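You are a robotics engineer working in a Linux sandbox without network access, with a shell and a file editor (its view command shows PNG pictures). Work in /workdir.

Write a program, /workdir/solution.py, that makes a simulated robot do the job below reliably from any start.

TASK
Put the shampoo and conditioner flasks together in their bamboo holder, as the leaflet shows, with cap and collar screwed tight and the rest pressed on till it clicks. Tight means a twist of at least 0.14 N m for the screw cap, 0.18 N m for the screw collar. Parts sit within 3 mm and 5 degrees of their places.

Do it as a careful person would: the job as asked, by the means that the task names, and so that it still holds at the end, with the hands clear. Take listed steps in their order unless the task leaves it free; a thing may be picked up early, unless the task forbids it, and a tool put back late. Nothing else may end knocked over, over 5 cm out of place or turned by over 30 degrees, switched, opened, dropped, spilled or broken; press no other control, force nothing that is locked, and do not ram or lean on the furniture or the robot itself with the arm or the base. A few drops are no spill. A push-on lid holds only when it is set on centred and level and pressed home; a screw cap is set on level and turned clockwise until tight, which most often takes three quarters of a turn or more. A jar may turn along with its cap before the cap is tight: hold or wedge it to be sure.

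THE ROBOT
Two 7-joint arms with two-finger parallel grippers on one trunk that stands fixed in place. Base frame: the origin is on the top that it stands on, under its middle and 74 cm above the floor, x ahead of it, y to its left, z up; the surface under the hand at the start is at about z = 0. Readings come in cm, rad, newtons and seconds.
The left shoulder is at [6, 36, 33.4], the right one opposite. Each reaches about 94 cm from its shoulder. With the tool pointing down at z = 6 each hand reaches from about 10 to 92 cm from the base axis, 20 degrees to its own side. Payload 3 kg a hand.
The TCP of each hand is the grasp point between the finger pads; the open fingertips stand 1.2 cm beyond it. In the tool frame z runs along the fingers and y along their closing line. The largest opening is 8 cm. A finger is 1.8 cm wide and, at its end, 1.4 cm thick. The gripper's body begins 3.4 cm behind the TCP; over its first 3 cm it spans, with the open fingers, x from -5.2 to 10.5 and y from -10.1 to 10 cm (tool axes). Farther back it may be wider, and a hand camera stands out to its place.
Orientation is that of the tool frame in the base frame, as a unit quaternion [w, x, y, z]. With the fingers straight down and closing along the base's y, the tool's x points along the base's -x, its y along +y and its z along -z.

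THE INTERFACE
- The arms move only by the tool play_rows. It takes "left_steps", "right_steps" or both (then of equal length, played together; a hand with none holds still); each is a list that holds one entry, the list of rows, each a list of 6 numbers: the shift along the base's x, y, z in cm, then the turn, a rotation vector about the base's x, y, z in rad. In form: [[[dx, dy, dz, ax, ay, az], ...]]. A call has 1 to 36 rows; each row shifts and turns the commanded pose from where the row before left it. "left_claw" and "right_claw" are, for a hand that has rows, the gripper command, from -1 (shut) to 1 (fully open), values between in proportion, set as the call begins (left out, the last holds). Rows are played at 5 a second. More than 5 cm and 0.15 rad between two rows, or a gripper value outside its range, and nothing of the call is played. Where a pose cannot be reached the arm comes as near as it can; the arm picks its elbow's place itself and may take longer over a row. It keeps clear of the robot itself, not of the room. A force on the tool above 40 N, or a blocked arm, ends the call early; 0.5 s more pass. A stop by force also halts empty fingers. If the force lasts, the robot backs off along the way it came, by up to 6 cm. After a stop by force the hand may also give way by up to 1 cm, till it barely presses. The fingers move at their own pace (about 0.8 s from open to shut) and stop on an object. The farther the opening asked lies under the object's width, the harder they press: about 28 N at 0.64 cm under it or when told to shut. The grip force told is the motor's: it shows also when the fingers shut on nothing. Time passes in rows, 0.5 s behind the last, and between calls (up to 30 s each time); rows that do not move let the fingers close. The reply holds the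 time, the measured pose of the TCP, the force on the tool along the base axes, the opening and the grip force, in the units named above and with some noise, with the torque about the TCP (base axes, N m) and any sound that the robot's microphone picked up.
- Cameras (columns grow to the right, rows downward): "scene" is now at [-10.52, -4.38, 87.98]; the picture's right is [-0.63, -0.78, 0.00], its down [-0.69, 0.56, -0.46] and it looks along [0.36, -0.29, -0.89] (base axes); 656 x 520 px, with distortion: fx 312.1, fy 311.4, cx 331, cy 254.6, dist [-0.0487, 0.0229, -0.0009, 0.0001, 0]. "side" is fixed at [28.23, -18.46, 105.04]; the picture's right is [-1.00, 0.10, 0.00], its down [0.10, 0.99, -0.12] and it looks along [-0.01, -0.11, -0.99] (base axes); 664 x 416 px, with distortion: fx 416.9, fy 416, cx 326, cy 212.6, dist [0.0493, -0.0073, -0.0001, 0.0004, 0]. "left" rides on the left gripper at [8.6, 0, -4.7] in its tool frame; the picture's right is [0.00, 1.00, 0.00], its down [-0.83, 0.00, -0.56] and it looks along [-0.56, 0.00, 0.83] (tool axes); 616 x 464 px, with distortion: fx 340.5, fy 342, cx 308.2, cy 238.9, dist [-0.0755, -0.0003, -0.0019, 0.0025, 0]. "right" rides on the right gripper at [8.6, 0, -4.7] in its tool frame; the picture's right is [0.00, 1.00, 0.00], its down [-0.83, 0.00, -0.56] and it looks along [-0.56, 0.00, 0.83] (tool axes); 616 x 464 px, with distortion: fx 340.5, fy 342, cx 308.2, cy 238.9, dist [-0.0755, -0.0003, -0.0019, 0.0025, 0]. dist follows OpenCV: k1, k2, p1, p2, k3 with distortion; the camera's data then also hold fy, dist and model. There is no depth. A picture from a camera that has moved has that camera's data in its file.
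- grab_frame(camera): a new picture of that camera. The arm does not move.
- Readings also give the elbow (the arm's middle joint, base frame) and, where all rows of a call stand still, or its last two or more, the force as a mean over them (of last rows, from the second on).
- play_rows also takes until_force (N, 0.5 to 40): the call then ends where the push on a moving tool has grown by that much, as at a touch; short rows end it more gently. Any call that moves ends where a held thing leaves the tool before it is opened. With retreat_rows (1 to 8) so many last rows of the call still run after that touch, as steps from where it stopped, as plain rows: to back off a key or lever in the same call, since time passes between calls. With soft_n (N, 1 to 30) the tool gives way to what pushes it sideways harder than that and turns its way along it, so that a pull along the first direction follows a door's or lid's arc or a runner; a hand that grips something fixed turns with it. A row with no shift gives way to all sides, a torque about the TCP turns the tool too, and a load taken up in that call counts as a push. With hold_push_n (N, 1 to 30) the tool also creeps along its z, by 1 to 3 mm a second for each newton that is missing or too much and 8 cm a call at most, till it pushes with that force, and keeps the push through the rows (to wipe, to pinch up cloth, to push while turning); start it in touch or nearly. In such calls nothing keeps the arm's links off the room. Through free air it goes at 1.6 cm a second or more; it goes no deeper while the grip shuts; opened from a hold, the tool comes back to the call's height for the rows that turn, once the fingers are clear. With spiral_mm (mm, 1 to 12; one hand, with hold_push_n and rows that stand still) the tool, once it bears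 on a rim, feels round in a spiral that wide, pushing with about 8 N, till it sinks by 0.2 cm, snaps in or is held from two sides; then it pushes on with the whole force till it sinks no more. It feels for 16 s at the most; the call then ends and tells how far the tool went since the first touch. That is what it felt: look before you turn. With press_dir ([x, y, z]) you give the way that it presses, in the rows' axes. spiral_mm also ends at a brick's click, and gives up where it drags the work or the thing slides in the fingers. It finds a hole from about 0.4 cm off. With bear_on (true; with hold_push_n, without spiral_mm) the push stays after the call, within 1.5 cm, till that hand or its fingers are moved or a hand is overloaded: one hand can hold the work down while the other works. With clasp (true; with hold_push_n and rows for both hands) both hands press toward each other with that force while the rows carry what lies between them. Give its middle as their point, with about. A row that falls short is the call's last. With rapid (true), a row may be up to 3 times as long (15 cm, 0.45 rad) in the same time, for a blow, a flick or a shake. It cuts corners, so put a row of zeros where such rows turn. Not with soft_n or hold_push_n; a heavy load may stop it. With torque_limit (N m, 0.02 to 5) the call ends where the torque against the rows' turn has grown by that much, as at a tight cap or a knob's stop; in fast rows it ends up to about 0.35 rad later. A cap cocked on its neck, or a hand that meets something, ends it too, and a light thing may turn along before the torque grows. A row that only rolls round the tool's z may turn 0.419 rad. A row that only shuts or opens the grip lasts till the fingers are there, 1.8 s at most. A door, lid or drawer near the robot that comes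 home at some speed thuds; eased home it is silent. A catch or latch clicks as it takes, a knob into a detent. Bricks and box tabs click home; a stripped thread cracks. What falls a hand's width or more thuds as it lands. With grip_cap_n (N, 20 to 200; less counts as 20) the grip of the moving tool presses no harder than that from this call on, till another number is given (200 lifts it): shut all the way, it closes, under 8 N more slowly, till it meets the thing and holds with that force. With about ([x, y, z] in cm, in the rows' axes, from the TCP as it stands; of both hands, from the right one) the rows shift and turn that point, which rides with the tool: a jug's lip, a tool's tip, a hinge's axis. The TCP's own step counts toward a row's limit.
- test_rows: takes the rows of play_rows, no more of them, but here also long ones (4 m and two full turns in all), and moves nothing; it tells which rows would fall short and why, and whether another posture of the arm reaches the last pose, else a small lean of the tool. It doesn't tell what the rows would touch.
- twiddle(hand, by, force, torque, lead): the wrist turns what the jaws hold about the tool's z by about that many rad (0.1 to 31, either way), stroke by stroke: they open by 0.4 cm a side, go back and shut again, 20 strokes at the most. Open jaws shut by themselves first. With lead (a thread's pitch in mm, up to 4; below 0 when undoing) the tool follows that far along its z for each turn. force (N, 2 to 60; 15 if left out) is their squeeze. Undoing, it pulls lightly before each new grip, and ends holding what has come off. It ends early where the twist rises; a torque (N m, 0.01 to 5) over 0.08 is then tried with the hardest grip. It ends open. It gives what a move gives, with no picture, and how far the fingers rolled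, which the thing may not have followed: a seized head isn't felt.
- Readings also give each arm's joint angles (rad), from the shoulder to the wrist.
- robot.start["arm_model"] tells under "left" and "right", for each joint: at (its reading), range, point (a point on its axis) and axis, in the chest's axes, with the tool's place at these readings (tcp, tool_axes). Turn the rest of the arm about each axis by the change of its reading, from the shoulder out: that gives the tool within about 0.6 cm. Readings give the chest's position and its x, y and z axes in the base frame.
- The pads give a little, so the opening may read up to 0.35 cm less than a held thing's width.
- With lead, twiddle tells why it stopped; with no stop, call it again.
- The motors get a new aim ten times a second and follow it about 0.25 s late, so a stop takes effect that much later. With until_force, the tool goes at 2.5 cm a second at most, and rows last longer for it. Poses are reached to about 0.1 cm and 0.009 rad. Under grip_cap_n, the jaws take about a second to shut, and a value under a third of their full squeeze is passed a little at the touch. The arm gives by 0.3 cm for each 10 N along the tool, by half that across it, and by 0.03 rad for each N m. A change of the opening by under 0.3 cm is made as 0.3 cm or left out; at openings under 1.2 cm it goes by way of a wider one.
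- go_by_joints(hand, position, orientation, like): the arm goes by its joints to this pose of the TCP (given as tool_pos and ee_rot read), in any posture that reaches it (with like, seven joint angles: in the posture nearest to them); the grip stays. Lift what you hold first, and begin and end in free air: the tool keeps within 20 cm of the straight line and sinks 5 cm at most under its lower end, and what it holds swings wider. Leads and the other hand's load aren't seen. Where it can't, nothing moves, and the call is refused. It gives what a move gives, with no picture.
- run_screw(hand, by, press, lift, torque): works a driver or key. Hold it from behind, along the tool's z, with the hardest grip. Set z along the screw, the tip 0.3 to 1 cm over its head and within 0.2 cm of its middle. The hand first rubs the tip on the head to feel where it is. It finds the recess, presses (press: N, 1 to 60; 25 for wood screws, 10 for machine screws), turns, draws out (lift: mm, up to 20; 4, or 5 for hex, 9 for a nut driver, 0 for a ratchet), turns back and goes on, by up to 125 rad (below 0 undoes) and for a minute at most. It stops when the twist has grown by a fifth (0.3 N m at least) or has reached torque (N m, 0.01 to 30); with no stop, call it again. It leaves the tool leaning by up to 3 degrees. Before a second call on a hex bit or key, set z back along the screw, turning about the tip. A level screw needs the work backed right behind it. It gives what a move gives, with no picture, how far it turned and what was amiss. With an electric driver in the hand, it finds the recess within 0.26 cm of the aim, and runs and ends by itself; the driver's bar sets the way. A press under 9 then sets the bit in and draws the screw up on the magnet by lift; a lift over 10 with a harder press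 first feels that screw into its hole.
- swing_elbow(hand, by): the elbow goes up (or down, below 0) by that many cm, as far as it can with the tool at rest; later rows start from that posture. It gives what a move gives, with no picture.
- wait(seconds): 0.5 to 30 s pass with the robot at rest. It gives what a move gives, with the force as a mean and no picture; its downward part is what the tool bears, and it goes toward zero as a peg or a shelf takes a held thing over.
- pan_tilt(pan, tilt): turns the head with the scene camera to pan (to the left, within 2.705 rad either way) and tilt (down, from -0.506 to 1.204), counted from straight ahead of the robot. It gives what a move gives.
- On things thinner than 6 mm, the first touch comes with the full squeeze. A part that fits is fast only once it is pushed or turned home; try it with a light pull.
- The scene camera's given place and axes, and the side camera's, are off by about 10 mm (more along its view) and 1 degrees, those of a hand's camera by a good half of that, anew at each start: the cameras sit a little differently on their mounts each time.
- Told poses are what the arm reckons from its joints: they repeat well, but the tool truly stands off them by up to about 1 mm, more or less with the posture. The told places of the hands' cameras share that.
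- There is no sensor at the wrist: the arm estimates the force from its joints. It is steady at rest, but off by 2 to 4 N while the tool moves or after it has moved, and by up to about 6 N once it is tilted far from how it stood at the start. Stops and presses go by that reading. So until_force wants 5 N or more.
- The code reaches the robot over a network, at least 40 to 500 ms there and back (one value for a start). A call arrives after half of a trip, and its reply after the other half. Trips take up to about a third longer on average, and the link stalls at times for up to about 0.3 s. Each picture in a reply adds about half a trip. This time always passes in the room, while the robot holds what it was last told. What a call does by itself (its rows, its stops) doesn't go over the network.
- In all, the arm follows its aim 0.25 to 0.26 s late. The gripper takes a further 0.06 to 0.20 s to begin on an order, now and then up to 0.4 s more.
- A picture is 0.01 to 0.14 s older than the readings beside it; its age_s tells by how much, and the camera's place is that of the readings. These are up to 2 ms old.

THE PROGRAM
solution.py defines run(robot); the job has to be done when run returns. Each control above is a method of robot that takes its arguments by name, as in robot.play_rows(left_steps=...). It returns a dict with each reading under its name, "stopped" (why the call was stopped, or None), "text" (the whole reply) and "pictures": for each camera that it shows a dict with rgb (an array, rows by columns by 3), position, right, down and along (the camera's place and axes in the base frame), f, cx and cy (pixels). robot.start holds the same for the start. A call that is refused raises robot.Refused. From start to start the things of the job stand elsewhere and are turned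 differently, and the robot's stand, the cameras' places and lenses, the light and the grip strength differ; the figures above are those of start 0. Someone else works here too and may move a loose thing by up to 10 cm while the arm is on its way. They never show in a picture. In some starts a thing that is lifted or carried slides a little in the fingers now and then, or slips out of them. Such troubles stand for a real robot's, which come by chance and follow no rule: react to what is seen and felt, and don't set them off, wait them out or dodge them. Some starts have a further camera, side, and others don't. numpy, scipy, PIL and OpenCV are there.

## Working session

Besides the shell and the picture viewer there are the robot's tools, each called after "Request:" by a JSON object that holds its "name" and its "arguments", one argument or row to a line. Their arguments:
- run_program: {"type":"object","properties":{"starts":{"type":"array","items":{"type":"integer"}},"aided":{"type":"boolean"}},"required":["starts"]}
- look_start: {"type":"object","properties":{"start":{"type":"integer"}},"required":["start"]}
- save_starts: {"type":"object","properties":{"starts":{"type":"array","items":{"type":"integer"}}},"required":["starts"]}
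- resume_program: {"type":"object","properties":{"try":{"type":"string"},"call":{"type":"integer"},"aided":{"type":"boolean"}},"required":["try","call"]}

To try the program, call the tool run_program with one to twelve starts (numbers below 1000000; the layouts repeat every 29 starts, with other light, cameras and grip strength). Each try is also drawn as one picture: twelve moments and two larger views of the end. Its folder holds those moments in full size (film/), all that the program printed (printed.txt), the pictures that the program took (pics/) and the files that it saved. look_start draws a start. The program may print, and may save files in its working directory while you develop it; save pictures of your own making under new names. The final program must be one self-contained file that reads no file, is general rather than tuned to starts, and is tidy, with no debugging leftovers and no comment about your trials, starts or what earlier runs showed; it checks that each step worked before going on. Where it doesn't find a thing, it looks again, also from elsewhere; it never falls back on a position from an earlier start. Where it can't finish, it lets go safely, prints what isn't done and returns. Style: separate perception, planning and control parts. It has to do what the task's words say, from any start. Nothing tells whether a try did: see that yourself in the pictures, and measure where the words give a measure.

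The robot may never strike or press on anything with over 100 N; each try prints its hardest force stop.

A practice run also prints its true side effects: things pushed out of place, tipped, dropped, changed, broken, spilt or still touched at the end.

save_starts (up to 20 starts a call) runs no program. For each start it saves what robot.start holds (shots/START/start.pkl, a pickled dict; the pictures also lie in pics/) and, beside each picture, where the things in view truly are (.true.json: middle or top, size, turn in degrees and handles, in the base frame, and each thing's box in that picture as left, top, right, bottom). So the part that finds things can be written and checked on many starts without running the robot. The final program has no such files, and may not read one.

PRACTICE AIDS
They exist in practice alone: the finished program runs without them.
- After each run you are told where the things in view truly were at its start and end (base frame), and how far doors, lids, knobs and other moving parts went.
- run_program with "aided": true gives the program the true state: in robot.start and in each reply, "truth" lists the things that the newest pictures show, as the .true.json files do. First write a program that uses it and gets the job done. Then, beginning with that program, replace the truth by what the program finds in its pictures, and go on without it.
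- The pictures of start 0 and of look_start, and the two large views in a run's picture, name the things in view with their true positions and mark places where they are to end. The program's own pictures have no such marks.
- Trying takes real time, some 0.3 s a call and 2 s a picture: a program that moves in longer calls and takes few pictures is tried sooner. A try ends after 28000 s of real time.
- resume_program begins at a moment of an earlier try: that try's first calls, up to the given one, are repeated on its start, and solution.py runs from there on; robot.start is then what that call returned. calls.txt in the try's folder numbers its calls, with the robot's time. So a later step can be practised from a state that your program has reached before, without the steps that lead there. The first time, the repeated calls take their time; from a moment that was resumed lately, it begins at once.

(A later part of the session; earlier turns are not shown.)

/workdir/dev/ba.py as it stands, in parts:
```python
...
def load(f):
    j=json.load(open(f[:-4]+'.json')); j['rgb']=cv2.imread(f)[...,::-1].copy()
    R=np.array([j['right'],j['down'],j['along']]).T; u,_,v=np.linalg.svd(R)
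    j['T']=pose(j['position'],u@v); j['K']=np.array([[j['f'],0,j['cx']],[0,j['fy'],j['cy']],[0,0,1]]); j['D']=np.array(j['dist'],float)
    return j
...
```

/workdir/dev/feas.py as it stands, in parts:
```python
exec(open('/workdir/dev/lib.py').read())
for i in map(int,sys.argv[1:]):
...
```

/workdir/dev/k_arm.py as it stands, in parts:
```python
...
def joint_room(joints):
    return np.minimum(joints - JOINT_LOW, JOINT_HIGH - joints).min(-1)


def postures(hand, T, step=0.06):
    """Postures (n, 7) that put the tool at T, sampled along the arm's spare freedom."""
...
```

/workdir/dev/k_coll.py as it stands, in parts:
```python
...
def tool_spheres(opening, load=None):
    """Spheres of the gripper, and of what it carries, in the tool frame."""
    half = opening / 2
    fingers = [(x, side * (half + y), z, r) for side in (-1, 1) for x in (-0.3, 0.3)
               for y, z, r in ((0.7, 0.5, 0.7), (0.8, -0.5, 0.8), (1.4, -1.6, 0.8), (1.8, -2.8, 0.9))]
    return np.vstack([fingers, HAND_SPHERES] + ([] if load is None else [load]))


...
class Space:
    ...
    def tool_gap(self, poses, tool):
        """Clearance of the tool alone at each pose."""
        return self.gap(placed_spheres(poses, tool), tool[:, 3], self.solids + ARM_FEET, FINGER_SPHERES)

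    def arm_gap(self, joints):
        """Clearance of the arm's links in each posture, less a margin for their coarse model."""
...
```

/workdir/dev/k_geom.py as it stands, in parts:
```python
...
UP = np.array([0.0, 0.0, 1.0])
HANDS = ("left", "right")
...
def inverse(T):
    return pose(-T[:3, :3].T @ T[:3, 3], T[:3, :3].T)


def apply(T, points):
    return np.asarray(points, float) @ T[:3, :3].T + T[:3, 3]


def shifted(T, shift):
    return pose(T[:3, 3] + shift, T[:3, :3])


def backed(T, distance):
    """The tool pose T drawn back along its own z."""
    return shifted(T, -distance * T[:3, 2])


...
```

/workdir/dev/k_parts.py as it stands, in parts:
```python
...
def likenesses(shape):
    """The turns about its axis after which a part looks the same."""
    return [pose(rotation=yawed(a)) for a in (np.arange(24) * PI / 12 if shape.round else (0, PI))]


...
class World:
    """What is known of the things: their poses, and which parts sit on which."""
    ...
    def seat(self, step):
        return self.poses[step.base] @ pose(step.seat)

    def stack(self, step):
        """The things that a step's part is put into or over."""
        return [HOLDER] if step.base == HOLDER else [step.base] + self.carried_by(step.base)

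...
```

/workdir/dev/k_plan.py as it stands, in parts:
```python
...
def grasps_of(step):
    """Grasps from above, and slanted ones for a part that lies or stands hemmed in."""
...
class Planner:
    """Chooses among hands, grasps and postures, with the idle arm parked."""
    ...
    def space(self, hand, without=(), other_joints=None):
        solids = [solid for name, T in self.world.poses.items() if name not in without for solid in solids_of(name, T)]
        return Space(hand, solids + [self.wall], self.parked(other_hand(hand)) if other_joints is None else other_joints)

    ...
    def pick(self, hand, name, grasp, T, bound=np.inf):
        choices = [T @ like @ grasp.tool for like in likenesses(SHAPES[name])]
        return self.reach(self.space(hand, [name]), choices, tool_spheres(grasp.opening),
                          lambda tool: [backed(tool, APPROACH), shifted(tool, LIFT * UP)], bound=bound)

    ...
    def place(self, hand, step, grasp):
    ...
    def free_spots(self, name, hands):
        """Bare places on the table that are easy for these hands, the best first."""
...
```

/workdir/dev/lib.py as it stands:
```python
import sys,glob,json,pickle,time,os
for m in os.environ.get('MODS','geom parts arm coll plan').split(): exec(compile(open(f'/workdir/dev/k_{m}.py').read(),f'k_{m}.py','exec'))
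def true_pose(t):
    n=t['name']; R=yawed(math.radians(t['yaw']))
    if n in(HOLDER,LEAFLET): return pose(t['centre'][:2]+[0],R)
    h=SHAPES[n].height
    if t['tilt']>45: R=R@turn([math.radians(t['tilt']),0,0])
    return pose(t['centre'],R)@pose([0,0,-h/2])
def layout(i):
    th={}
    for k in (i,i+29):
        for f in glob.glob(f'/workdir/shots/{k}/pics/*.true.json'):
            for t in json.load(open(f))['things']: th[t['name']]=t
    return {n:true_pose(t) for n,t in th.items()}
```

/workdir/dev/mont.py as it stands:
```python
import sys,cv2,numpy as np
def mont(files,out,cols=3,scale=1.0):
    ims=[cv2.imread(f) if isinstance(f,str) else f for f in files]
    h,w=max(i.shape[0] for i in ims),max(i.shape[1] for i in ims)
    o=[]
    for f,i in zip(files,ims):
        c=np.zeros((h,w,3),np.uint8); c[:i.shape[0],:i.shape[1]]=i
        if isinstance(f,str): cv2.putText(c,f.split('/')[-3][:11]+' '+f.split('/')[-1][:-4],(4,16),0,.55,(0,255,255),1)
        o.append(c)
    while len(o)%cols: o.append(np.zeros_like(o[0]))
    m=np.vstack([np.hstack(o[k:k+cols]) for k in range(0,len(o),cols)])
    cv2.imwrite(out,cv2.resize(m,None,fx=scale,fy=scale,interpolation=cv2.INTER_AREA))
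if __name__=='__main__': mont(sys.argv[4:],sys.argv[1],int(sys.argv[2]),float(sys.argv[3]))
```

```bash
cd /workdir; cat > dev/diag.py <<'E'
exec(open('/workdir/dev/lib.py').read())
np.set_printoptions(linewidth=200,suppress=True)
def deg(g): return round(math.degrees(math.atan2(g.tool[2,0],-g.tool[2,2])))
for arg in sys.argv[1:]:
    i,k=map(int,arg.split(':')); w=World()
    for n,T in layout(i).items(): w.put(n,T)
    P=Planner(w)
    for st in STEPS[:k]: w.put(st.name,w.seat(st)); w.bases[st.name]=st.base
    st=STEPS[k]; T=w.poses[st.name]; print('==',i,st.name,T[:3,3].round(0),'spots',[s[:2].tolist() for s in P.free_spots(st.name,HANDS)])
    for h in HANDS:
        gs=grasps_of(st)
        print('  ',P.sides[h],'pick',[(deg(g),g.opening,round(float(r.cost),1)) for g in gs for r in [P.pick(h,st.name,g,T)] if r],'place',[(deg(g),g.opening,round(float(r.cost),1)) for g in gs if g.fits for r in [P.place(h,st,g)] if r])
        sp=P.space(h,[st.name]); best=[]
        for g in gs:
            for L in likenesses(SHAPES[st.name]):
                X=T@L@g.tool
                if abs(X[2,1])>.25 or X[2,2]>.1: continue
                gap=sp.tool_gap(np.array([X,backed(X,4),backed(X,9),shifted(X,5*UP),shifted(X,10*UP)]),tool_spheres(g.opening)).min()
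                Q=postures(h,X); Q=Q[joint_room(Q)>.09]
                best.append((round(float(gap),1),deg(g),len(Q),round(float(sp.arm_gap(Q).max()),1) if len(Q) else None))
        print('      ',sorted(best,key=lambda e:-e[0])[:7])
E
python3 dev/diag.py 0:4 0:5 1:3 5:2 5:3 8:6 9:4 10:4 15:6 18:4 3:8 6:7 8:8 12:7 12:8 13:8 13:9 15:7 15:9 18:7 19:7 21:8 23:9 25:7 26:7 28:0
```

```text
== 0 screw cap [ 14. -25.   0.] spots [[42.0, -14.0], [26.0, 2.0], [30.0, -4.0], [36.0, -8.0]]
   wall pick [] place [(0, np.float64(4.4399999999999995), 0.1)]
       [(-0.5, -20, 51, -0.1), (-0.7, -20, 58, -0.2), (-0.7, -20, 59, -0.3), (-1.2, -35, 83, -0.2), (-1.2, 48, 45, -0.0), (-1.3, -35, 117, -1.2), (-1.4, 48, 54, 0.2)]
   room pick [] place []
       [(-0.5, -20, 53, 0.9), (-0.7, -20, 53, 0.8), (-0.7, -20, 41, 0.7), (-1.2, -35, 0, None), (-1.2, 48, 8, 1.0), (-1.3, -35, 0, None), (-1.4, 48, 17, -1.4)]
== 0 nozzle insert [ 20. -31.   0.] spots [[40.0, -12.0], [26.0, 0.0], [32.0, -6.0], [28.0, 8.0]]
   wall pick [] place [(0, np.float64(4.04), 0.1)]
       [(0.3, -20, 28, 1.5), (-0.9, 35, 16, -0.6), (-1.0, -20, 26, 0.3), (-1.2, 48, 0, None), (-1.3, -20, 29, 1.0), (-1.3, -35, 16, 0.8), (-1.5, 0, 31, 0.5)]
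   room pick [] place []
       [(0.3, -20, 43, 0.7), (-0.9, 35, 0, None), (-1.0, -20, 48, 0.3), (-1.2, 48, 24, 1.8), (-1.3, -20, 37, 0.1), (-1.3, -35, 0, None), (-1.5, 0, 0, None)]
== 1 inner vial [  7. -24.   0.] spots [[30.0, 6.0], [36.0, 10.0], [30.0, 14.0], [30.0, -2.0]]
   wall pick [] place [(0, np.float64(4.5600000000000005), 0.1)]
       [(-1.0, -20, 64, -1.7), (-1.0, -20, 66, -1.8), (-1.1, -20, 58, -1.8), (-1.1, -20, 64, -1.8), (-1.1, 48, 78, -1.7), (-1.2, -35, 141, -1.6), (-1.2, -35, 155, -1.6)]
   room pick [] place []
       [(-1.0, -20, 47, -0.7), (-1.0, -20, 45, -0.8), (-1.1, -20, 39, -0.8), (-1.1, -20, 45, -0.8), (-1.1, 48, 1, -0.7), (-1.2, -35, 0, None), (-1.2, -35, 0, None)]
== 5 neck plug [  3. -22.   0.] spots [[40.0, -12.0], [14.0, -2.0], [22.0, -6.0], [28.0, 18.0]]
   wall pick [] place [(0, np.float64(3.8), 0.1)]
       [(1.1, -20, 74, -0.1), (1.1, -20, 72, -0.1), (1.0, -20, 81, -0.2), (0.7, -20, 79, -0.1), (0.5, 48, 38, -1.3), (0.5, 48, 44, -3.7), (0.3, 48, 60, -3.5)]
   room pick [] place []
       [(1.1, -20, 50, 0.9), (1.1, -20, 49, -0.1), (1.0, -20, 48, 0.1), (0.7, -20, 54, 0.9), (0.5, 48, 26, -1.1), (0.5, 48, 36, -3.7), (0.3, 48, 38, -3.3)]
== 5 inner vial [ 18. -30.   0.] spots [[40.0, -12.0], [14.0, -2.0], [22.0, -6.0], [26.0, 20.0]]
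   wall pick [] place [(0, np.float64(4.5600000000000005), 0.2)]
       [(-1.1, -20, 36, -0.1), (-1.2, -20, 32, -0.3), (-1.2, -20, 31, -0.2), (-1.2, -20, 46, -0.3), (-1.2, -35, 24, -0.1), (-1.2, -35, 75, -0.1), (-1.2, 65, 0, None)]
   room pick [] place [(0, np.float64(4.5600000000000005), 1.8)]
       [(-1.1, -20, 39, 0.9), (-1.2, -20, 38, 0.7), (-1.2, -20, 43, 0.8), (-1.2, -20, 46, 0.7), (-1.2, -35, 0, None), (-1.2, -35, 0, None), (-1.2, 65, 61, 0.9)]
== 8 screw collar [9. 0. 0.] spots [[16.0, 0.0], [22.0, -4.0], [42.0, 12.0], [30.0, 2.0]]
   room pick [] place []
       [(-0.8, -20, 48, 2.4), (-0.8, -20, 71, 2.5), (-0.9, -20, 86, 2.2), (-0.9, -20, 167, 1.6), (-0.9, -20, 108, 0.9), (-0.9, -20, 44, 0.7), (-0.9, -20, 46, 1.8)]
   wall pick [] place [(0, np.float64(5.16), 0.1)]
       [(-0.8, -20, 72, 2.4), (-0.8, -20, 48, 2.5), (-0.9, -20, 48, 2.2), (-0.9, -20, 45, 1.6), (-0.9, -20, 44, 0.9), (-0.9, -20, 162, 1.3), (-0.9, -20, 98, 2.0)]
== 9 screw cap [ 8. -2.  0.] spots [[30.0, -4.0], [26.0, 2.0], [18.0, 0.0], [22.0, -6.0]]
   wall pick [] place [(0, np.float64(4.4399999999999995), 0.2)]
       [(-1.2, -35, 42, 3.1), (-1.2, -35, 41, 3.3), (-1.2, -35, 59, 3.0), (-1.2, 65, 43, -1.2), (-1.2, 65, 40, 0.9), (-1.2, 65, 36, 0.7), (-1.2, 65, 31, 2.0)]
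   room pick [] place [(0, np.float64(4.4399999999999995), 1.9)]
       [(-1.2, -35, 66, 3.1), (-1.2, -35, 43, 3.3), (-1.2, -35, 41, 3.0), (-1.2, 65, 44, -1.2), (-1.2, 65, 108, -0.2), (-1.2, 65, 66, 0.2), (-1.2, 65, 42, 2.0)]
== 10 screw cap [  3. -23.   0.] spots [[22.0, 0.0], [16.0, 4.0], [32.0, -4.0], [20.0, 10.0]]
   wall pick [] place [(0, np.float64(4.4399999999999995), 0.1)]
       [(-0.0, -20, 69, -1.1), (0.0, -20, 67, -1.1), (-0.1, -20, 76, -1.2), (-0.4, 48, 156, -1.0), (-0.5, 48, 69, -0.7), (-0.6, -20, 67, -1.1), (-0.6, 48, 47, -0.7)]
   room pick [] place []
       [(-0.0, -20, 53, -0.1), (0.0, -20, 55, -0.1), (-0.1, -20, 54, -0.2), (-0.4, 48, 24, -0.0), (-0.5, 48, 10, 0.3), (-0.6, -20, 42, -0.1), (-0.6, 48, 14, -0.3)]
== 15 screw collar [ 18. -39.   0.] spots [[34.0, -6.0], [28.0, 0.0], [20.0, 6.0], [14.0, 2.0]]
   wall pick [] place [(0, np.float64(5.16), 0.1)]
       [(-1.2, -35, 0, None), (-1.2, -35, 0, None), (-1.2, -35, 0, None), (-1.2, -35, 0, None), (-1.2, -35, 17, -0.5), (-1.2, -35, 28, -0.7), (-1.2, 65, 0, None)]
   room pick [] place []
       [(-1.2, -35, 0, None), (-1.2, -35, 0, None), (-1.2, -35, 0, None), (-1.2, -35, 0, None), (-1.2, -35, 0, None), (-1.2, -35, 0, None), (-1.2, 65, 60, 0.7)]
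== 18 screw cap [16. 27.  0.] spots [[24.0, -2.0], [16.0, -4.0], [24.0, -10.0], [30.0, -18.0]]
   room pick [] place [(0, np.float64(4.4399999999999995), 2.8)]
       [(-0.9, -20, 46, 0.9), (-0.9, 48, 4, -1.8), (-1.0, -20, 40, 0.9), (-1.0, -20, 33, 0.7), (-1.1, -20, 47, 0.7), (-1.1, -20, 53, 0.8), (-1.1, -20, 39, 0.8)]
   wall pick [] place [(0, np.float64(4.4399999999999995), 0.2)]
       [(-0.9, -20, 45, -0.1), (-0.9, 48, 24, -1.6), (-1.0, -20, 43, -0.1), (-1.0, -20, 38, -0.3), (-1.1, -20, 43, -0.3), (-1.1, -20, 52, -0.2), (-1.1, -20, 38, -0.2)]
== 3 tall flask top [16. 19.  2.] spots [[22.0, 0.0], [24.0, -8.0], [18.0, 6.0], [30.0, -16.0]]
   room pick [] place [(20, np.float64(5.7), 3.5), (20, 8.0, 2.1), (-20, 8.0, 2.2), (35, 8.0, 1.1), (-35, 8.0, 1.3), (48, 8.0, 1.0), (-48, 8.0, 1.1), (48, np.float64(5.7), 4.1), (65, np.float64(5.7), 2.0), (-65, np.float64(5.7), 3.9)]
       [(-1.9, 132, 34, -0.5), (-2.1, -132, 14, 2.5), (-5.2, -65, 0, None), (-6.5, 88, 0, None), (-6.9, -48, 0, None), (-7.5, 0, 8, -11.7), (-8.2, 35, 0, None)]
   wall pick [] place [(0, np.float64(5.7), 0.1), (0, 8.0, 1.0), (20, np.float64(5.7), 0.2), (-20, np.float64(5.7), 0.2), (20, 8.0, 1.0), (-20, 8.0, 1.0), (35, 8.0, 1.2), (-35, 8.0, 1.2), (48, 8.0, 1.3), (-48, 8.0, 1.3), (35, np.float64(5.7), 0.6), (-35, np.float64(5.7), 0.7), (88, np.float64(5.7), 2.2), (48, np.float64(5.7), 1.2), (65, np.float64(5.7), 1.6)]
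       [(-1.9, 132, 176, 2.9), (-2.1, -132, 190, -0.5), (-5.2, -65, 36, -7.6), (-6.5, 88, 24, -6.1), (-6.9, -48, 29, -10.5), (-7.5, 0, 0, None), (-8.2, 35, 7, -10.8)]
== 6 oval compartment [  7. -16.   2.] spots [[32.0, -6.0], [26.0, 0.0], [18.0, 2.0], [34.0, -14.0]]
   wall pick [] place [(0, np.float64(5.7), 0.1), (0, 8.0, 0.7), (20, np.float64(5.7), 0.2), (-20, np.float64(5.7), 0.2), (20, 8.0, 0.8), (-20, 8.0, 0.9), (35, 8.0, 1.0), (-35, 8.0, 1.1), (48, 8.0, 1.4), (-48, 8.0, 1.6), (65, 8.0, 1.5), (35, np.float64(5.7), 0.4), (-35, np.float64(5.7), 0.3), (88, 8.0, 1.7)]
       [(-0.3, 132, 57, -1.4), (-2.4, -65, 40, -4.4), (-2.6, -132, 37, -1.4), (-3.8, 88, 35, -3.2), (-5.7, -48, 36, -7.2), (-6.4, 65, 35, -4.7), (-7.1, 35, 29, -7.4)]
   room pick [] place [(0, np.float64(5.7), 1.0), (0, 8.0, 0.8), (20, np.float64(5.7), 0.1), (-20, np.float64(5.7), 1.7), (20, 8.0, 0.7), (-20, 8.0, 0.7), (35, 8.0, 0.7), (-35, 8.0, 0.8), (48, 8.0, 0.7), (-48, 8.0, 0.8), (65, 8.0, 0.4), (-65, 8.0, 0.5), (35, np.float64(5.7), 0.1), (-35, np.float64(5.7), 1.3), (88, 8.0, 0.5)]
       [(-0.3, 132, 28, -1.4), (-2.4, -65, 0, None), (-2.6, -132, 16, -1.4), (-3.8, 88, 0, None), (-5.7, -48, 0, None), (-6.4, 65, 0, None), (-7.1, 35, 3, -6.2)]
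== 8 tall flask top [-2. 19.  2.] spots [[18.0, -4.0], [22.0, -12.0], [42.0, 12.0], [26.0, -18.0]]
   room pick [] place [(20, np.float64(5.7), 3.5), (-20, np.float64(5.7), 6.9), (20, 8.0, 1.9), (-20, 8.0, 2.1), (35, 8.0, 1.0), (-35, 8.0, 1.2), (48, 8.0, 0.9), (-48, 8.0, 1.1), (35, np.float64(5.7), 2.1), (-35, np.float64(5.7), 4.0), (-48, np.float64(5.7), 2.9)]
       [(-2.6, -20, 22, -2.3), (-2.7, -35, 0, None), (-2.7, 48, 27, -2.0), (-2.7, -48, 26, -2.0), (-2.8, 65, 36, -1.8), (-2.8, -65, 40, -1.8), (-2.9, 88, 3, -1.4)]
   wall pick [] place [(0, np.float64(5.7), 0.1), (0, 8.0, 1.0), (20, np.float64(5.7), 0.3), (-20, np.float64(5.7), 0.3), (20, 8.0, 1.0), (-20, 8.0, 1.1), (35, 8.0, 1.4), (-35, 8.0, 1.3), (48, 8.0, 1.5), (-48, 8.0, 1.4), (35, np.float64(5.7), 1.5), (-35, np.float64(5.7), 1.9), (88, np.float64(5.7), 2.5), (48, np.float64(5.7), 1.2), (-48, np.float64(5.7), 3.3), (65, np.float64(5.7), 1.6), (-65, np.float64(5.7), 3.1)]
       [(-2.6, -20, 35, -3.2), (-2.7, -35, 40, -3.1), (-2.7, 48, 46, -3.0), (-2.7, -48, 48, -3.0), (-2.8, 65, 51, -2.8), (-2.8, -65, 44, -2.8), (-2.9, 88, 42, -2.4)]
== 12 oval compartment [ 11. -11.   2.] spots [[46.0, -22.0], [28.0, 18.0], [18.0, -8.0], [24.0, -4.0]]
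   wall pick [] place [(0, np.float64(5.7), 0.1), (0, 8.0, 0.6), (20, np.float64(5.7), 0.1), (-20, np.float64(5.7), 0.2), (20, 8.0, 0.7), (-20, 8.0, 0.8), (35, 8.0, 0.8), (-35, 8.0, 0.8), (48, 8.0, 0.8), (-48, 8.0, 0.9), (65, 8.0, 1.8), (35, np.float64(5.7), 0.4), (-35, np.float64(5.7), 0.4), (88, 8.0, 1.9)]
       [(-0.1, 65, 22, 1.7), (-0.1, -65, 43, 1.6), (-0.7, 88, 28, 0.4), (-1.5, -48, 37, 1.5), (-2.0, 132, 82, 1.2), (-2.1, 48, 16, 1.5), (-2.1, -132, 80, 4.4)]
   room pick [] place [(0, np.float64(5.7), 1.5), (0, 8.0, 1.6), (20, np.float64(5.7), 0.8), (-20, np.float64(5.7), 0.6), (20, 8.0, 1.1), (-20, 8.0, 1.1), (35, 8.0, 1.3), (-35, 8.0, 1.9), (48, 8.0, 0.8), (-48, 8.0, 0.9), (65, 8.0, 0.5), (-65, 8.0, 0.6), (35, np.float64(5.7), 0.1), (-35, np.float64(5.7), 0.3), (88, 8.0, 0.5)]
       [(-0.1, 65, 30, 3.4), (-0.1, -65, 22, 2.2), (-0.7, 88, 32, 4.1), (-1.5, -48, 29, 2.5), (-2.0, 132, 43, 4.4), (-2.1, 48, 32, 2.5), (-2.1, -132, 44, 1.2)]
== 12 tall flask top [ 24. -44.   2.] spots [[46.0, -22.0], [28.0, 18.0], [18.0, -8.0], [24.0, -4.0]]
   wall pick [] place [(0, np.float64(5.7), 0.1), (0, 8.0, 1.0), (20, np.float64(5.7), 0.2), (-20, np.float64(5.7), 2.2), (20, 8.0, 1.0), (-20, 8.0, 1.1), (35, 8.0, 1.1), (-35, 8.0, 1.1), (48, 8.0, 1.8), (65, 8.0, 2.0)]
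       [(-0.6, 132, 17, 1.0), (-1.8, -20, 0, None), (-2.1, -35, 0, None), (-2.1, -132, 23, 1.0), (-2.3, 48, 0, None), (-2.3, -48, 0, None), (-2.5, 65, 0, None)]
   room pick [] place [(20, np.float64(5.7), 2.1), (20, 8.0, 3.7), (-20, 8.0, 3.8), (35, 8.0, 2.5), (-35, 8.0, 2.5), (48, 8.0, 1.8), (-48, 8.0, 1.8), (65, 8.0, 1.1), (-65, 8.0, 1.4), (88, 8.0, 1.0)]
       [(-0.6, 132, 0, None), (-1.8, -20, 47, 0.2), (-2.1, -35, 0, None), (-2.1, -132, 0, None), (-2.3, 48, 33, -0.0), (-2.3, -48, 30, -0.0), (-2.5, 65, 39, 0.0)]
== 13 tall flask top [18.  7.  2.] spots [[20.0, 0.0], [26.0, 4.0], [44.0, 14.0], [20.0, -8.0]]
   room pick [] place [(20, 8.0, 2.4), (-20, 8.0, 2.6), (35, 8.0, 1.2), (-35, 8.0, 1.4), (48, 8.0, 1.6), (-48, 8.0, 1.1), (65, 8.0, 0.9), (-65, 8.0, 1.1), (65, np.float64(5.7), 2.3), (-65, np.float64(5.7), 4.1)]
       [(1.7, 132, 69, -2.4), (-1.3, 88, 78, 2.3), (-1.5, -65, 49, -1.2), (-2.1, 65, 25, -1.9), (-2.1, -132, 69, -2.4), (-3.9, 48, 21, -4.4), (-3.9, -48, 45, -4.4)]
   wall pick [] place [(0, np.float64(5.7), 0.1), (0, 8.0, 1.0), (20, np.float64(5.7), 0.2), (-20, np.float64(5.7), 0.2), (20, 8.0, 1.0), (-20, 8.0, 1.0), (35, 8.0, 1.3), (-35, 8.0, 1.2), (48, 8.0, 1.3), (-48, 8.0, 1.3), (65, 8.0, 1.4), (-65, 8.0, 1.4), (35, np.float64(5.7), 0.6), (-35, np.float64(5.7), 0.7), (88, np.float64(5.7), 2.2), (48, np.float64(5.7), 1.2), (65, np.float64(5.7), 1.6)]
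       [(1.7, 132, 38, -2.4), (-1.3, 88, 67, 2.6), (-1.5, -65, 98, -1.9), (-2.1, 65, 101, -1.2), (-2.1, -132, 38, -2.4), (-3.9, 48, 51, -4.4), (-3.9, -48, 54, -4.4)]
== 13 short flask top [21. 27.  0.] spots [[20.0, 0.0], [26.0, 4.0], [44.0, 14.0], [20.0, -8.0]]
   room pick [] place [(0, np.float64(5.7), 3.1), (0, 8.0, 4.0), (20, np.float64(5.7), 1.5), (-20, np.float64(5.7), 1.5), (35, np.float64(5.7), 0.7), (-35, np.float64(5.7), 0.7), (48, np.float64(5.7), 0.3), (-48, np.float64(5.7), 0.4), (20, 8.0, 1.6), (-20, 8.0, 2.0), (35, 8.0, 0.9), (-35, 8.0, 1.5), (48, 8.0, 0.8), (-48, 8.0, 1.5), (65, np.float64(5.7), 0.2), (-65, np.float64(5.7), 0.2), (65, 8.0, 0.9), (-65, 8.0, 1.2), (88, np.float64(5.7), 0.2)]
       [(-1.5, 0, 4, -0.1), (-3.0, 65, 32, -0.7), (-3.1, 20, 0, None), (-3.1, 20, 9, -3.8), (-3.4, 35, 12, -7.1), (-3.4, 65, 17, -1.3), (-3.5, -35, 6, -7.1)]
   wall pick [] place [(0, np.float64(5.7), 0.2), (0, 8.0, 0.9), (20, np.float64(5.7), 0.6), (20, 8.0, 1.1), (-20, 8.0, 1.0), (35, 8.0, 1.2), (-35, 8.0, 1.1), (48, 8.0, 1.2), (-48, 8.0, 1.2), (65, 8.0, 1.4), (-65, 8.0, 1.3)]
       [(-1.5, 0, 37, 2.4), (-3.0, 65, 0, None), (-3.1, 20, 33, -3.7), (-3.1, 20, 26, -2.7), (-3.4, 35, 36, -7.2), (-3.4, 65, 49, -2.3), (-3.5, -35, 44, -7.2)]
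== 15 oval compartment [ 13. -22.   2.] spots [[18.0, 8.0], [34.0, -6.0], [28.0, 0.0], [14.0, 2.0]]
   wall pick [] place [(0, np.float64(5.7), 0.2), (0, 8.0, 0.6), (20, np.float64(5.7), 0.1), (-20, np.float64(5.7), 0.5), (20, 8.0, 0.8), (-20, 8.0, 0.9), (35, 8.0, 1.2), (-35, 8.0, 1.0), (48, 8.0, 1.2), (-48, 8.0, 1.2), (65, 8.0, 1.2), (-65, 8.0, 1.0), (35, np.float64(5.7), 1.0), (-35, np.float64(5.7), 2.1)]
       [(-1.7, 132, 134, -3.8), (-4.3, -132, 139, -3.8), (-5.3, -65, 34, -7.8), (-6.7, 88, 24, -6.6), (-7.1, -48, 29, -8.9), (-8.2, 35, 5, -8.0), (-8.2, -35, 24, -8.0)]
   room pick [] place [(20, np.float64(5.7), 3.7), (-20, np.float64(5.7), 4.8), (20, 8.0, 2.1), (-20, 8.0, 2.2), (35, 8.0, 0.9), (-35, 8.0, 1.1), (48, 8.0, 0.7), (-48, 8.0, 0.8), (65, 8.0, 0.4), (-65, 8.0, 0.5), (35, np.float64(5.7), 1.8), (-35, np.float64(5.7), 3.4)]
       [(-1.7, 132, 3, -3.9), (-4.3, -132, 2, -3.9), (-5.3, -65, 0, None), (-6.7, 88, 0, None), (-7.1, -48, 0, None), (-8.2, 35, 11, -7.0), (-8.2, -35, 4, -8.3)]
== 15 short flask top [ 21. -26.   0.] spots [[42.0, -12.0], [46.0, -18.0], [36.0, -6.0], [18.0, 8.0]]
   wall pick [] place [(0, np.float64(5.7), 0.2), (0, 8.0, 0.9), (20, np.float64(5.7), 0.4), (-20, np.float64(5.7), 0.5), (35, np.float64(5.7), 1.2), (-35, np.float64(5.7), 1.8), (48, np.float64(5.7), 1.2), (-48, np.float64(5.7), 3.0), (20, 8.0, 1.0), (-20, 8.0, 1.7), (35, 8.0, 1.9), (-35, 8.0, 2.0), (48, 8.0, 1.9), (-48, 8.0, 1.3), (65, np.float64(5.7), 2.2), (-65, np.float64(5.7), 3.1), (65, 8.0, 1.8), (-65, 8.0, 2.0)]
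       [(-1.6, 35, 27, 0.2), (-1.6, -35, 27, 0.2), (-1.6, 48, 16, 0.8), (-1.9, 20, 20, -3.3), (-2.2, 0, 37, 1.2), (-2.2, 20, 33, -2.4), (-2.4, 20, 32, -1.4)]
   room pick [] place [(20, np.float64(5.7), 2.9), (-20, np.float64(5.7), 4.2), (35, np.float64(5.7), 1.8), (-35, np.float64(5.7), 3.2), (-48, np.float64(5.7), 2.5), (20, 8.0, 2.0), (-20, 8.0, 2.2), (35, 8.0, 1.1), (-35, 8.0, 1.2), (48, 8.0, 1.9), (-48, 8.0, 1.5), (65, 8.0, 0.9), (-65, 8.0, 1.0)]
       [(-1.6, 35, 15, 1.2), (-1.6, -35, 18, 0.3), (-1.6, 48, 6, 0.5), (-1.9, 20, 11, -3.7), (-2.2, 0, 10, 1.1), (-2.2, 20, 0, None), (-2.4, 20, 44, 0.4)]
== 18 oval compartment [37. 47.  2.] spots [[34.0, 12.0], [22.0, -4.0], [42.0, 14.0], [30.0, 4.0]]
   room pick [] place [(0, np.float64(5.7), 2.9), (0, 8.0, 3.4), (20, np.float64(5.7), 1.1), (20, 8.0, 1.3), (-20, 8.0, 2.1), (35, 8.0, 1.1), (-35, 8.0, 2.2), (48, 8.0, 0.7), (-48, 8.0, 1.2), (65, 8.0, 0.4), (-65, 8.0, 0.7), (35, np.float64(5.7), 1.2), (88, np.float64(5.7), 2.6)]
       [(0.3, 132, 52, 6.8), (-0.8, 88, 64, 3.1), (-2.1, -132, 52, 6.0), (-2.8, 65, 118, 0.3), (-2.8, -65, 116, -2.8), (-3.0, 48, 119, -2.3), (-3.0, -48, 115, -2.5)]
   wall pick [] place [(0, np.float64(5.7), 0.2), (0, 8.0, 0.7), (20, np.float64(5.7), 0.3), (-20, np.float64(5.7), 0.2), (20, 8.0, 1.0), (-20, 8.0, 0.8), (35, 8.0, 1.0), (-35, 8.0, 0.9), (48, 8.0, 1.0), (-48, 8.0, 0.9), (65, 8.0, 0.9), (-65, 8.0, 0.8), (35, np.float64(5.7), 0.4), (-35, np.float64(5.7), 0.4), (88, np.float64(5.7), 2.6)]
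       [(0.3, 132, 0, None), (-0.8, 88, 0, None), (-2.1, -132, 0, None), (-2.8, 65, 16, -2.8), (-2.8, -65, 11, -0.1), (-3.0, 48, 27, -2.5), (-3.0, -48, 19, -2.6)]
== 19 oval compartment [17. -6.  2.] spots [[26.0, 0.0], [18.0, 0.0], [28.0, 8.0], [32.0, 14.0]]
   wall pick [] place [(0, np.float64(5.7), 0.1), (0, 8.0, 0.6), (20, np.float64(5.7), 0.2), (-20, np.float64(5.7), 0.2), (20, 8.0, 0.8), (-20, 8.0, 0.8), (35, 8.0, 1.0), (-35, 8.0, 0.9), (48, 8.0, 1.0), (-48, 8.0, 1.0), (65, 8.0, 0.9), (-65, 8.0, 0.9), (35, np.float64(5.7), 0.7), (-35, np.float64(5.7), 0.7), (88, np.float64(5.7), 2.2)]
       [(0.4, 88, 45, 5.9), (0.1, -65, 40, 0.5), (-0.3, 132, 63, -0.5), (-2.1, -132, 60, -0.5), (-3.0, -48, 37, -4.6), (-3.2, 65, 39, 0.5), (-3.4, 48, 36, -4.6)]
   room pick [] place [(20, np.float64(5.7), 3.1), (20, 8.0, 1.9), (-20, 8.0, 2.1), (35, 8.0, 0.8), (-35, 8.0, 1.0), (48, 8.0, 0.7), (-48, 8.0, 0.8), (65, 8.0, 0.4), (-65, 8.0, 0.5), (35, np.float64(5.7), 2.8)]
       [(0.4, 88, 65, 5.9), (0.1, -65, 54, 0.5), (-0.3, 132, 49, -0.5), (-2.1, -132, 23, -0.5), (-3.0, -48, 64, -4.6), (-3.2, 65, 52, 0.5), (-3.4, 48, 66, -4.6)]
== 21 tall flask top [14. 17.  2.] spots [[20.0, 0.0], [28.0, 2.0], [26.0, -6.0], [32.0, -16.0]]
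   room pick [] place [(20, np.float64(5.7), 3.2), (20, 8.0, 2.1), (-20, 8.0, 2.4), (35, 8.0, 1.1), (-35, 8.0, 1.3), (48, 8.0, 1.1), (-48, 8.0, 1.2), (65, 8.0, 0.9), (-65, 8.0, 1.1), (88, np.float64(5.7), 1.9), (65, np.float64(5.7), 4.0)]
       [(0.1, 132, 16, -3.7), (-1.1, 65, 28, 0.6), (-1.1, -65, 42, 0.7), (-1.3, 88, 12, -0.3), (-2.1, -132, 15, -3.8), (-3.0, 48, 6, -4.9), (-3.0, -48, 6, -5.1)]
   wall pick [] place [(0, np.float64(5.7), 0.2), (0, 8.0, 1.0), (20, np.float64(5.7), 0.2), (-20, np.float64(5.7), 0.2), (20, 8.0, 1.0), (-20, 8.0, 1.0), (35, 8.0, 1.2), (-35, 8.0, 1.2), (48, 8.0, 1.3), (-48, 8.0, 1.3), (65, 8.0, 1.4), (-65, 8.0, 1.4), (35, np.float64(5.7), 0.5), (-35, np.float64(5.7), 0.7), (88, np.float64(5.7), 2.1), (48, np.float64(5.7), 1.1), (65, np.float64(5.7), 1.6), (-65, np.float64(5.7), 2.5)]
       [(0.1, 132, 142, 0.5), (-1.1, 65, 35, 0.6), (-1.1, -65, 35, 0.6), (-1.3, 88, 40, 0.2), (-2.1, -132, 124, -2.8), (-3.0, 48, 31, -1.3), (-3.0, -48, 30, -2.1)]
== 23 short flask top [ 18. -30.  -0.] spots [[24.0, 8.0], [18.0, 4.0], [30.0, 4.0], [34.0, -2.0]]
   wall pick [] place [(0, np.float64(5.7), 0.1), (0, 8.0, 0.8), (20, np.float64(5.7), 0.2), (-20, np.float64(5.7), 0.2), (35, np.float64(5.7), 0.2), (-35, np.float64(5.7), 0.3), (20, 8.0, 0.9), (-20, 8.0, 0.9), (35, 8.0, 1.2), (-35, 8.0, 1.1), (48, 8.0, 1.3), (-48, 8.0, 1.2), (65, 8.0, 1.4), (-65, 8.0, 1.4)]
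       [(-1.3, -35, 32, -0.3), (-1.5, -20, 35, -0.6), (-2.1, 48, 32, -0.2), (-2.2, 65, 24, -4.2), (-3.3, 65, 0, None), (-3.4, 0, 33, -0.9), (-3.6, -48, 29, -0.2)]
   room pick [] place [(0, np.float64(5.7), 2.6), (0, 8.0, 3.3), (20, np.float64(5.7), 1.4), (-20, np.float64(5.7), 1.5), (35, np.float64(5.7), 0.8), (-35, np.float64(5.7), 0.8), (48, np.float64(5.7), 0.4), (-48, np.float64(5.7), 0.5), (20, 8.0, 1.3), (-20, 8.0, 1.6), (35, 8.0, 0.9), (-35, 8.0, 1.3), (48, 8.0, 0.9), (-48, 8.0, 1.1), (65, np.float64(5.7), 0.2), (-65, np.float64(5.7), 0.3), (65, 8.0, 0.9), (-65, 8.0, 1.1), (88, np.float64(5.7), 0.2)]
       [(-1.3, -35, 0, None), (-1.5, -20, 42, 0.4), (-2.1, 48, 30, 0.8), (-2.2, 65, 59, 0.7), (-3.3, 65, 23, -1.7), (-3.4, 0, 0, None), (-3.6, -48, 14, 0.8)]
== 25 oval compartment [ 10. -15.   2.] spots [[18.0, 0.0], [26.0, -2.0], [48.0, -20.0], [44.0, -14.0]]
   wall pick [] place [(0, np.float64(5.7), 0.9), (20, np.float64(5.7), 0.5), (48, 8.0, 2.4), (35, np.float64(5.7), 1.3)]
       [(0.1, 88, 45, 1.6), (-0.2, 132, 66, -3.1), (-2.1, -65, 40, -0.6), (-3.3, 65, 39, -0.6), (-3.4, -132, 62, -3.1), (-4.4, 48, 38, -3.4), (-4.4, -48, 37, -3.4)]
   room pick [] place [(65, 8.0, 3.4), (-65, 8.0, 3.7), (35, np.float64(5.7), 4.4), (88, 8.0, 1.2)]
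       [(0.1, 88, 17, 2.6), (-0.2, 132, 21, -3.1), (-2.1, -65, 0, None), (-3.3, 65, 0, None), (-3.4, -132, 18, -3.1), (-4.4, 48, 38, -3.6), (-4.4, -48, 38, -3.6)]
== 26 oval compartment [  8. -10.   2.] spots [[40.0, -20.0], [34.0, 12.0], [16.0, -2.0], [46.0, -24.0]]
   wall pick [] place [(0, np.float64(5.7), 0.8), (0, 8.0, 0.6), (20, np.float64(5.7), 0.2), (-20, np.float64(5.7), 3.3), (20, 8.0, 0.7), (-20, 8.0, 0.8), (35, 8.0, 0.8), (-35, 8.0, 0.9), (48, 8.0, 0.8), (-48, 8.0, 0.9), (65, 8.0, 2.9), (-65, 8.0, 3.7), (35, np.float64(5.7), 1.2), (88, 8.0, 3.6)]
       [(-0.5, 132, 39, -2.0), (-2.2, -132, 39, -2.0), (-2.6, 88, 37, -1.4), (-4.3, 48, 18, -4.8), (-4.3, -48, 49, -4.7), (-4.9, 65, 48, -4.5), (-4.9, -65, 65, -3.1)]
   room pick [] place [(20, np.float64(5.7), 1.2), (20, 8.0, 3.6), (-20, 8.0, 5.3), (35, 8.0, 2.3), (-35, 8.0, 3.9), (48, 8.0, 1.6), (-48, 8.0, 2.9), (65, 8.0, 2.6), (-65, 8.0, 2.8), (35, np.float64(5.7), 1.0), (88, 8.0, 1.3)]
       [(-0.5, 132, 31, -1.9), (-2.2, -132, 31, -1.9), (-2.6, 88, 69, 0.5), (-4.3, 48, 27, -3.5), (-4.3, -48, 41, -4.8), (-4.9, 65, 26, -2.1), (-4.9, -65, 25, -2.5)]
== 28 shampoo flask [ 32. -30.   2.] spots [[12.0, -14.0], [24.0, 20.0], [44.0, -32.0], [16.0, 16.0]]
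   wall pick [] place [(0, np.float64(5.7), 0.1), (0, 8.0, 0.1), (20, np.float64(5.7), 0.2), (-20, np.float64(5.7), 0.2), (35, np.float64(5.7), 0.3), (-35, np.float64(5.7), 0.2), (48, np.float64(5.7), 0.3), (-48, np.float64(5.7), 0.4), (20, 8.0, 0.2), (-20, 8.0, 0.1), (35, 8.0, 0.2), (-35, 8.0, 0.4), (48, 8.0, 2.6), (-48, 8.0, 2.5)]
       [(-1.8, 132, 25, 3.3), (-2.5, -132, 24, 4.5), (-5.9, -65, 33, -8.2), (-7.8, 0, 0, None), (-7.8, -48, 27, -11.0), (-8.0, -35, 19, -10.8), (-8.0, 88, 23, -6.5)]
   room pick [] place [(0, np.float64(5.7), 1.3), (0, 8.0, 1.3), (20, np.float64(5.7), 0.2), (-20, np.float64(5.7), 0.2), (35, np.float64(5.7), 0.0), (-35, np.float64(5.7), 0.2), (48, np.float64(5.7), 0.1), (-48, np.float64(5.7), 0.3), (20, 8.0, 0.9), (-20, 8.0, 1.1), (35, 8.0, 1.4), (-35, 8.0, 0.7), (48, 8.0, 0.4), (-48, 8.0, 0.7), (65, 8.0, 0.3), (-65, 8.0, 0.4), (88, 8.0, 0.4)]
       [(-1.8, 132, 57, 4.5), (-2.5, -132, 38, 3.3), (-5.9, -65, 0, None), (-7.8, 0, 9, -12.2), (-7.8, -48, 0, None), (-8.0, -35, 0, None), (-8.0, 88, 0, None)]
```

```bash
cd /workdir; cat > /tmp/top.py <<'E'
import sys; sys.path.insert(0,'dev')
from ba import *
from mont import mont
def top(f,c,R=22,s=10,z=0,D=np.eye(4)):
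    p=load(f)
    X,Y=np.meshgrid(c[0]+np.arange(R,-R,-1/s),c[1]+np.arange(R,-R,-1/s),indexing='ij'); P=np.stack([X,Y,0*X+z],-1).reshape(-1,3)
    C=apply(inverse(p['T']@D),P); uv=cv2.projectPoints(C,np.zeros(3),np.zeros(3),p['K'],p['D'])[0].reshape(*X.shape,2).astype(np.float32)
    uv[(C[:,2]<.55*np.linalg.norm(C,axis=1)).reshape(X.shape)]=-9
    im=cv2.remap(p['rgb'][...,::-1],uv[...,0],uv[...,1],1)
    for r in (5,10,15): cv2.circle(im,(R*s,R*s),r*s,(0,255,0),1)
    cv2.putText(im,f[-28:],(4,20),0,.5,(0,255,255),1); return im
ims=[top(f'shots/{i}/pics/000_{c}.png',ctr) for i,c,ctr in [(1,'scene',(6,-36)),(15,'scene',(6,-36)),(15,'side',(6,-36)),(0,'side',(6,-36)),(2,'scene',(6,36)),(15,'scene',(6,36)),(3,'side',(6,36)),(8,'side',(0,0))]]
ims+=[top(f,c) for f,c in [('runs/005_start0/pics/019_right.png',(6,-36)),('runs/005_start0/pics/008_right.png',(6,-36)),('runs/005_start0/pics/027_right.png',(6,-36)),('runs/005_start0/pics/027_right.png',(0,0))]]
mont(ims,'/tmp/m1.png',4,1)
E
python3 /tmp/top.py
```

```text
(no output)
```

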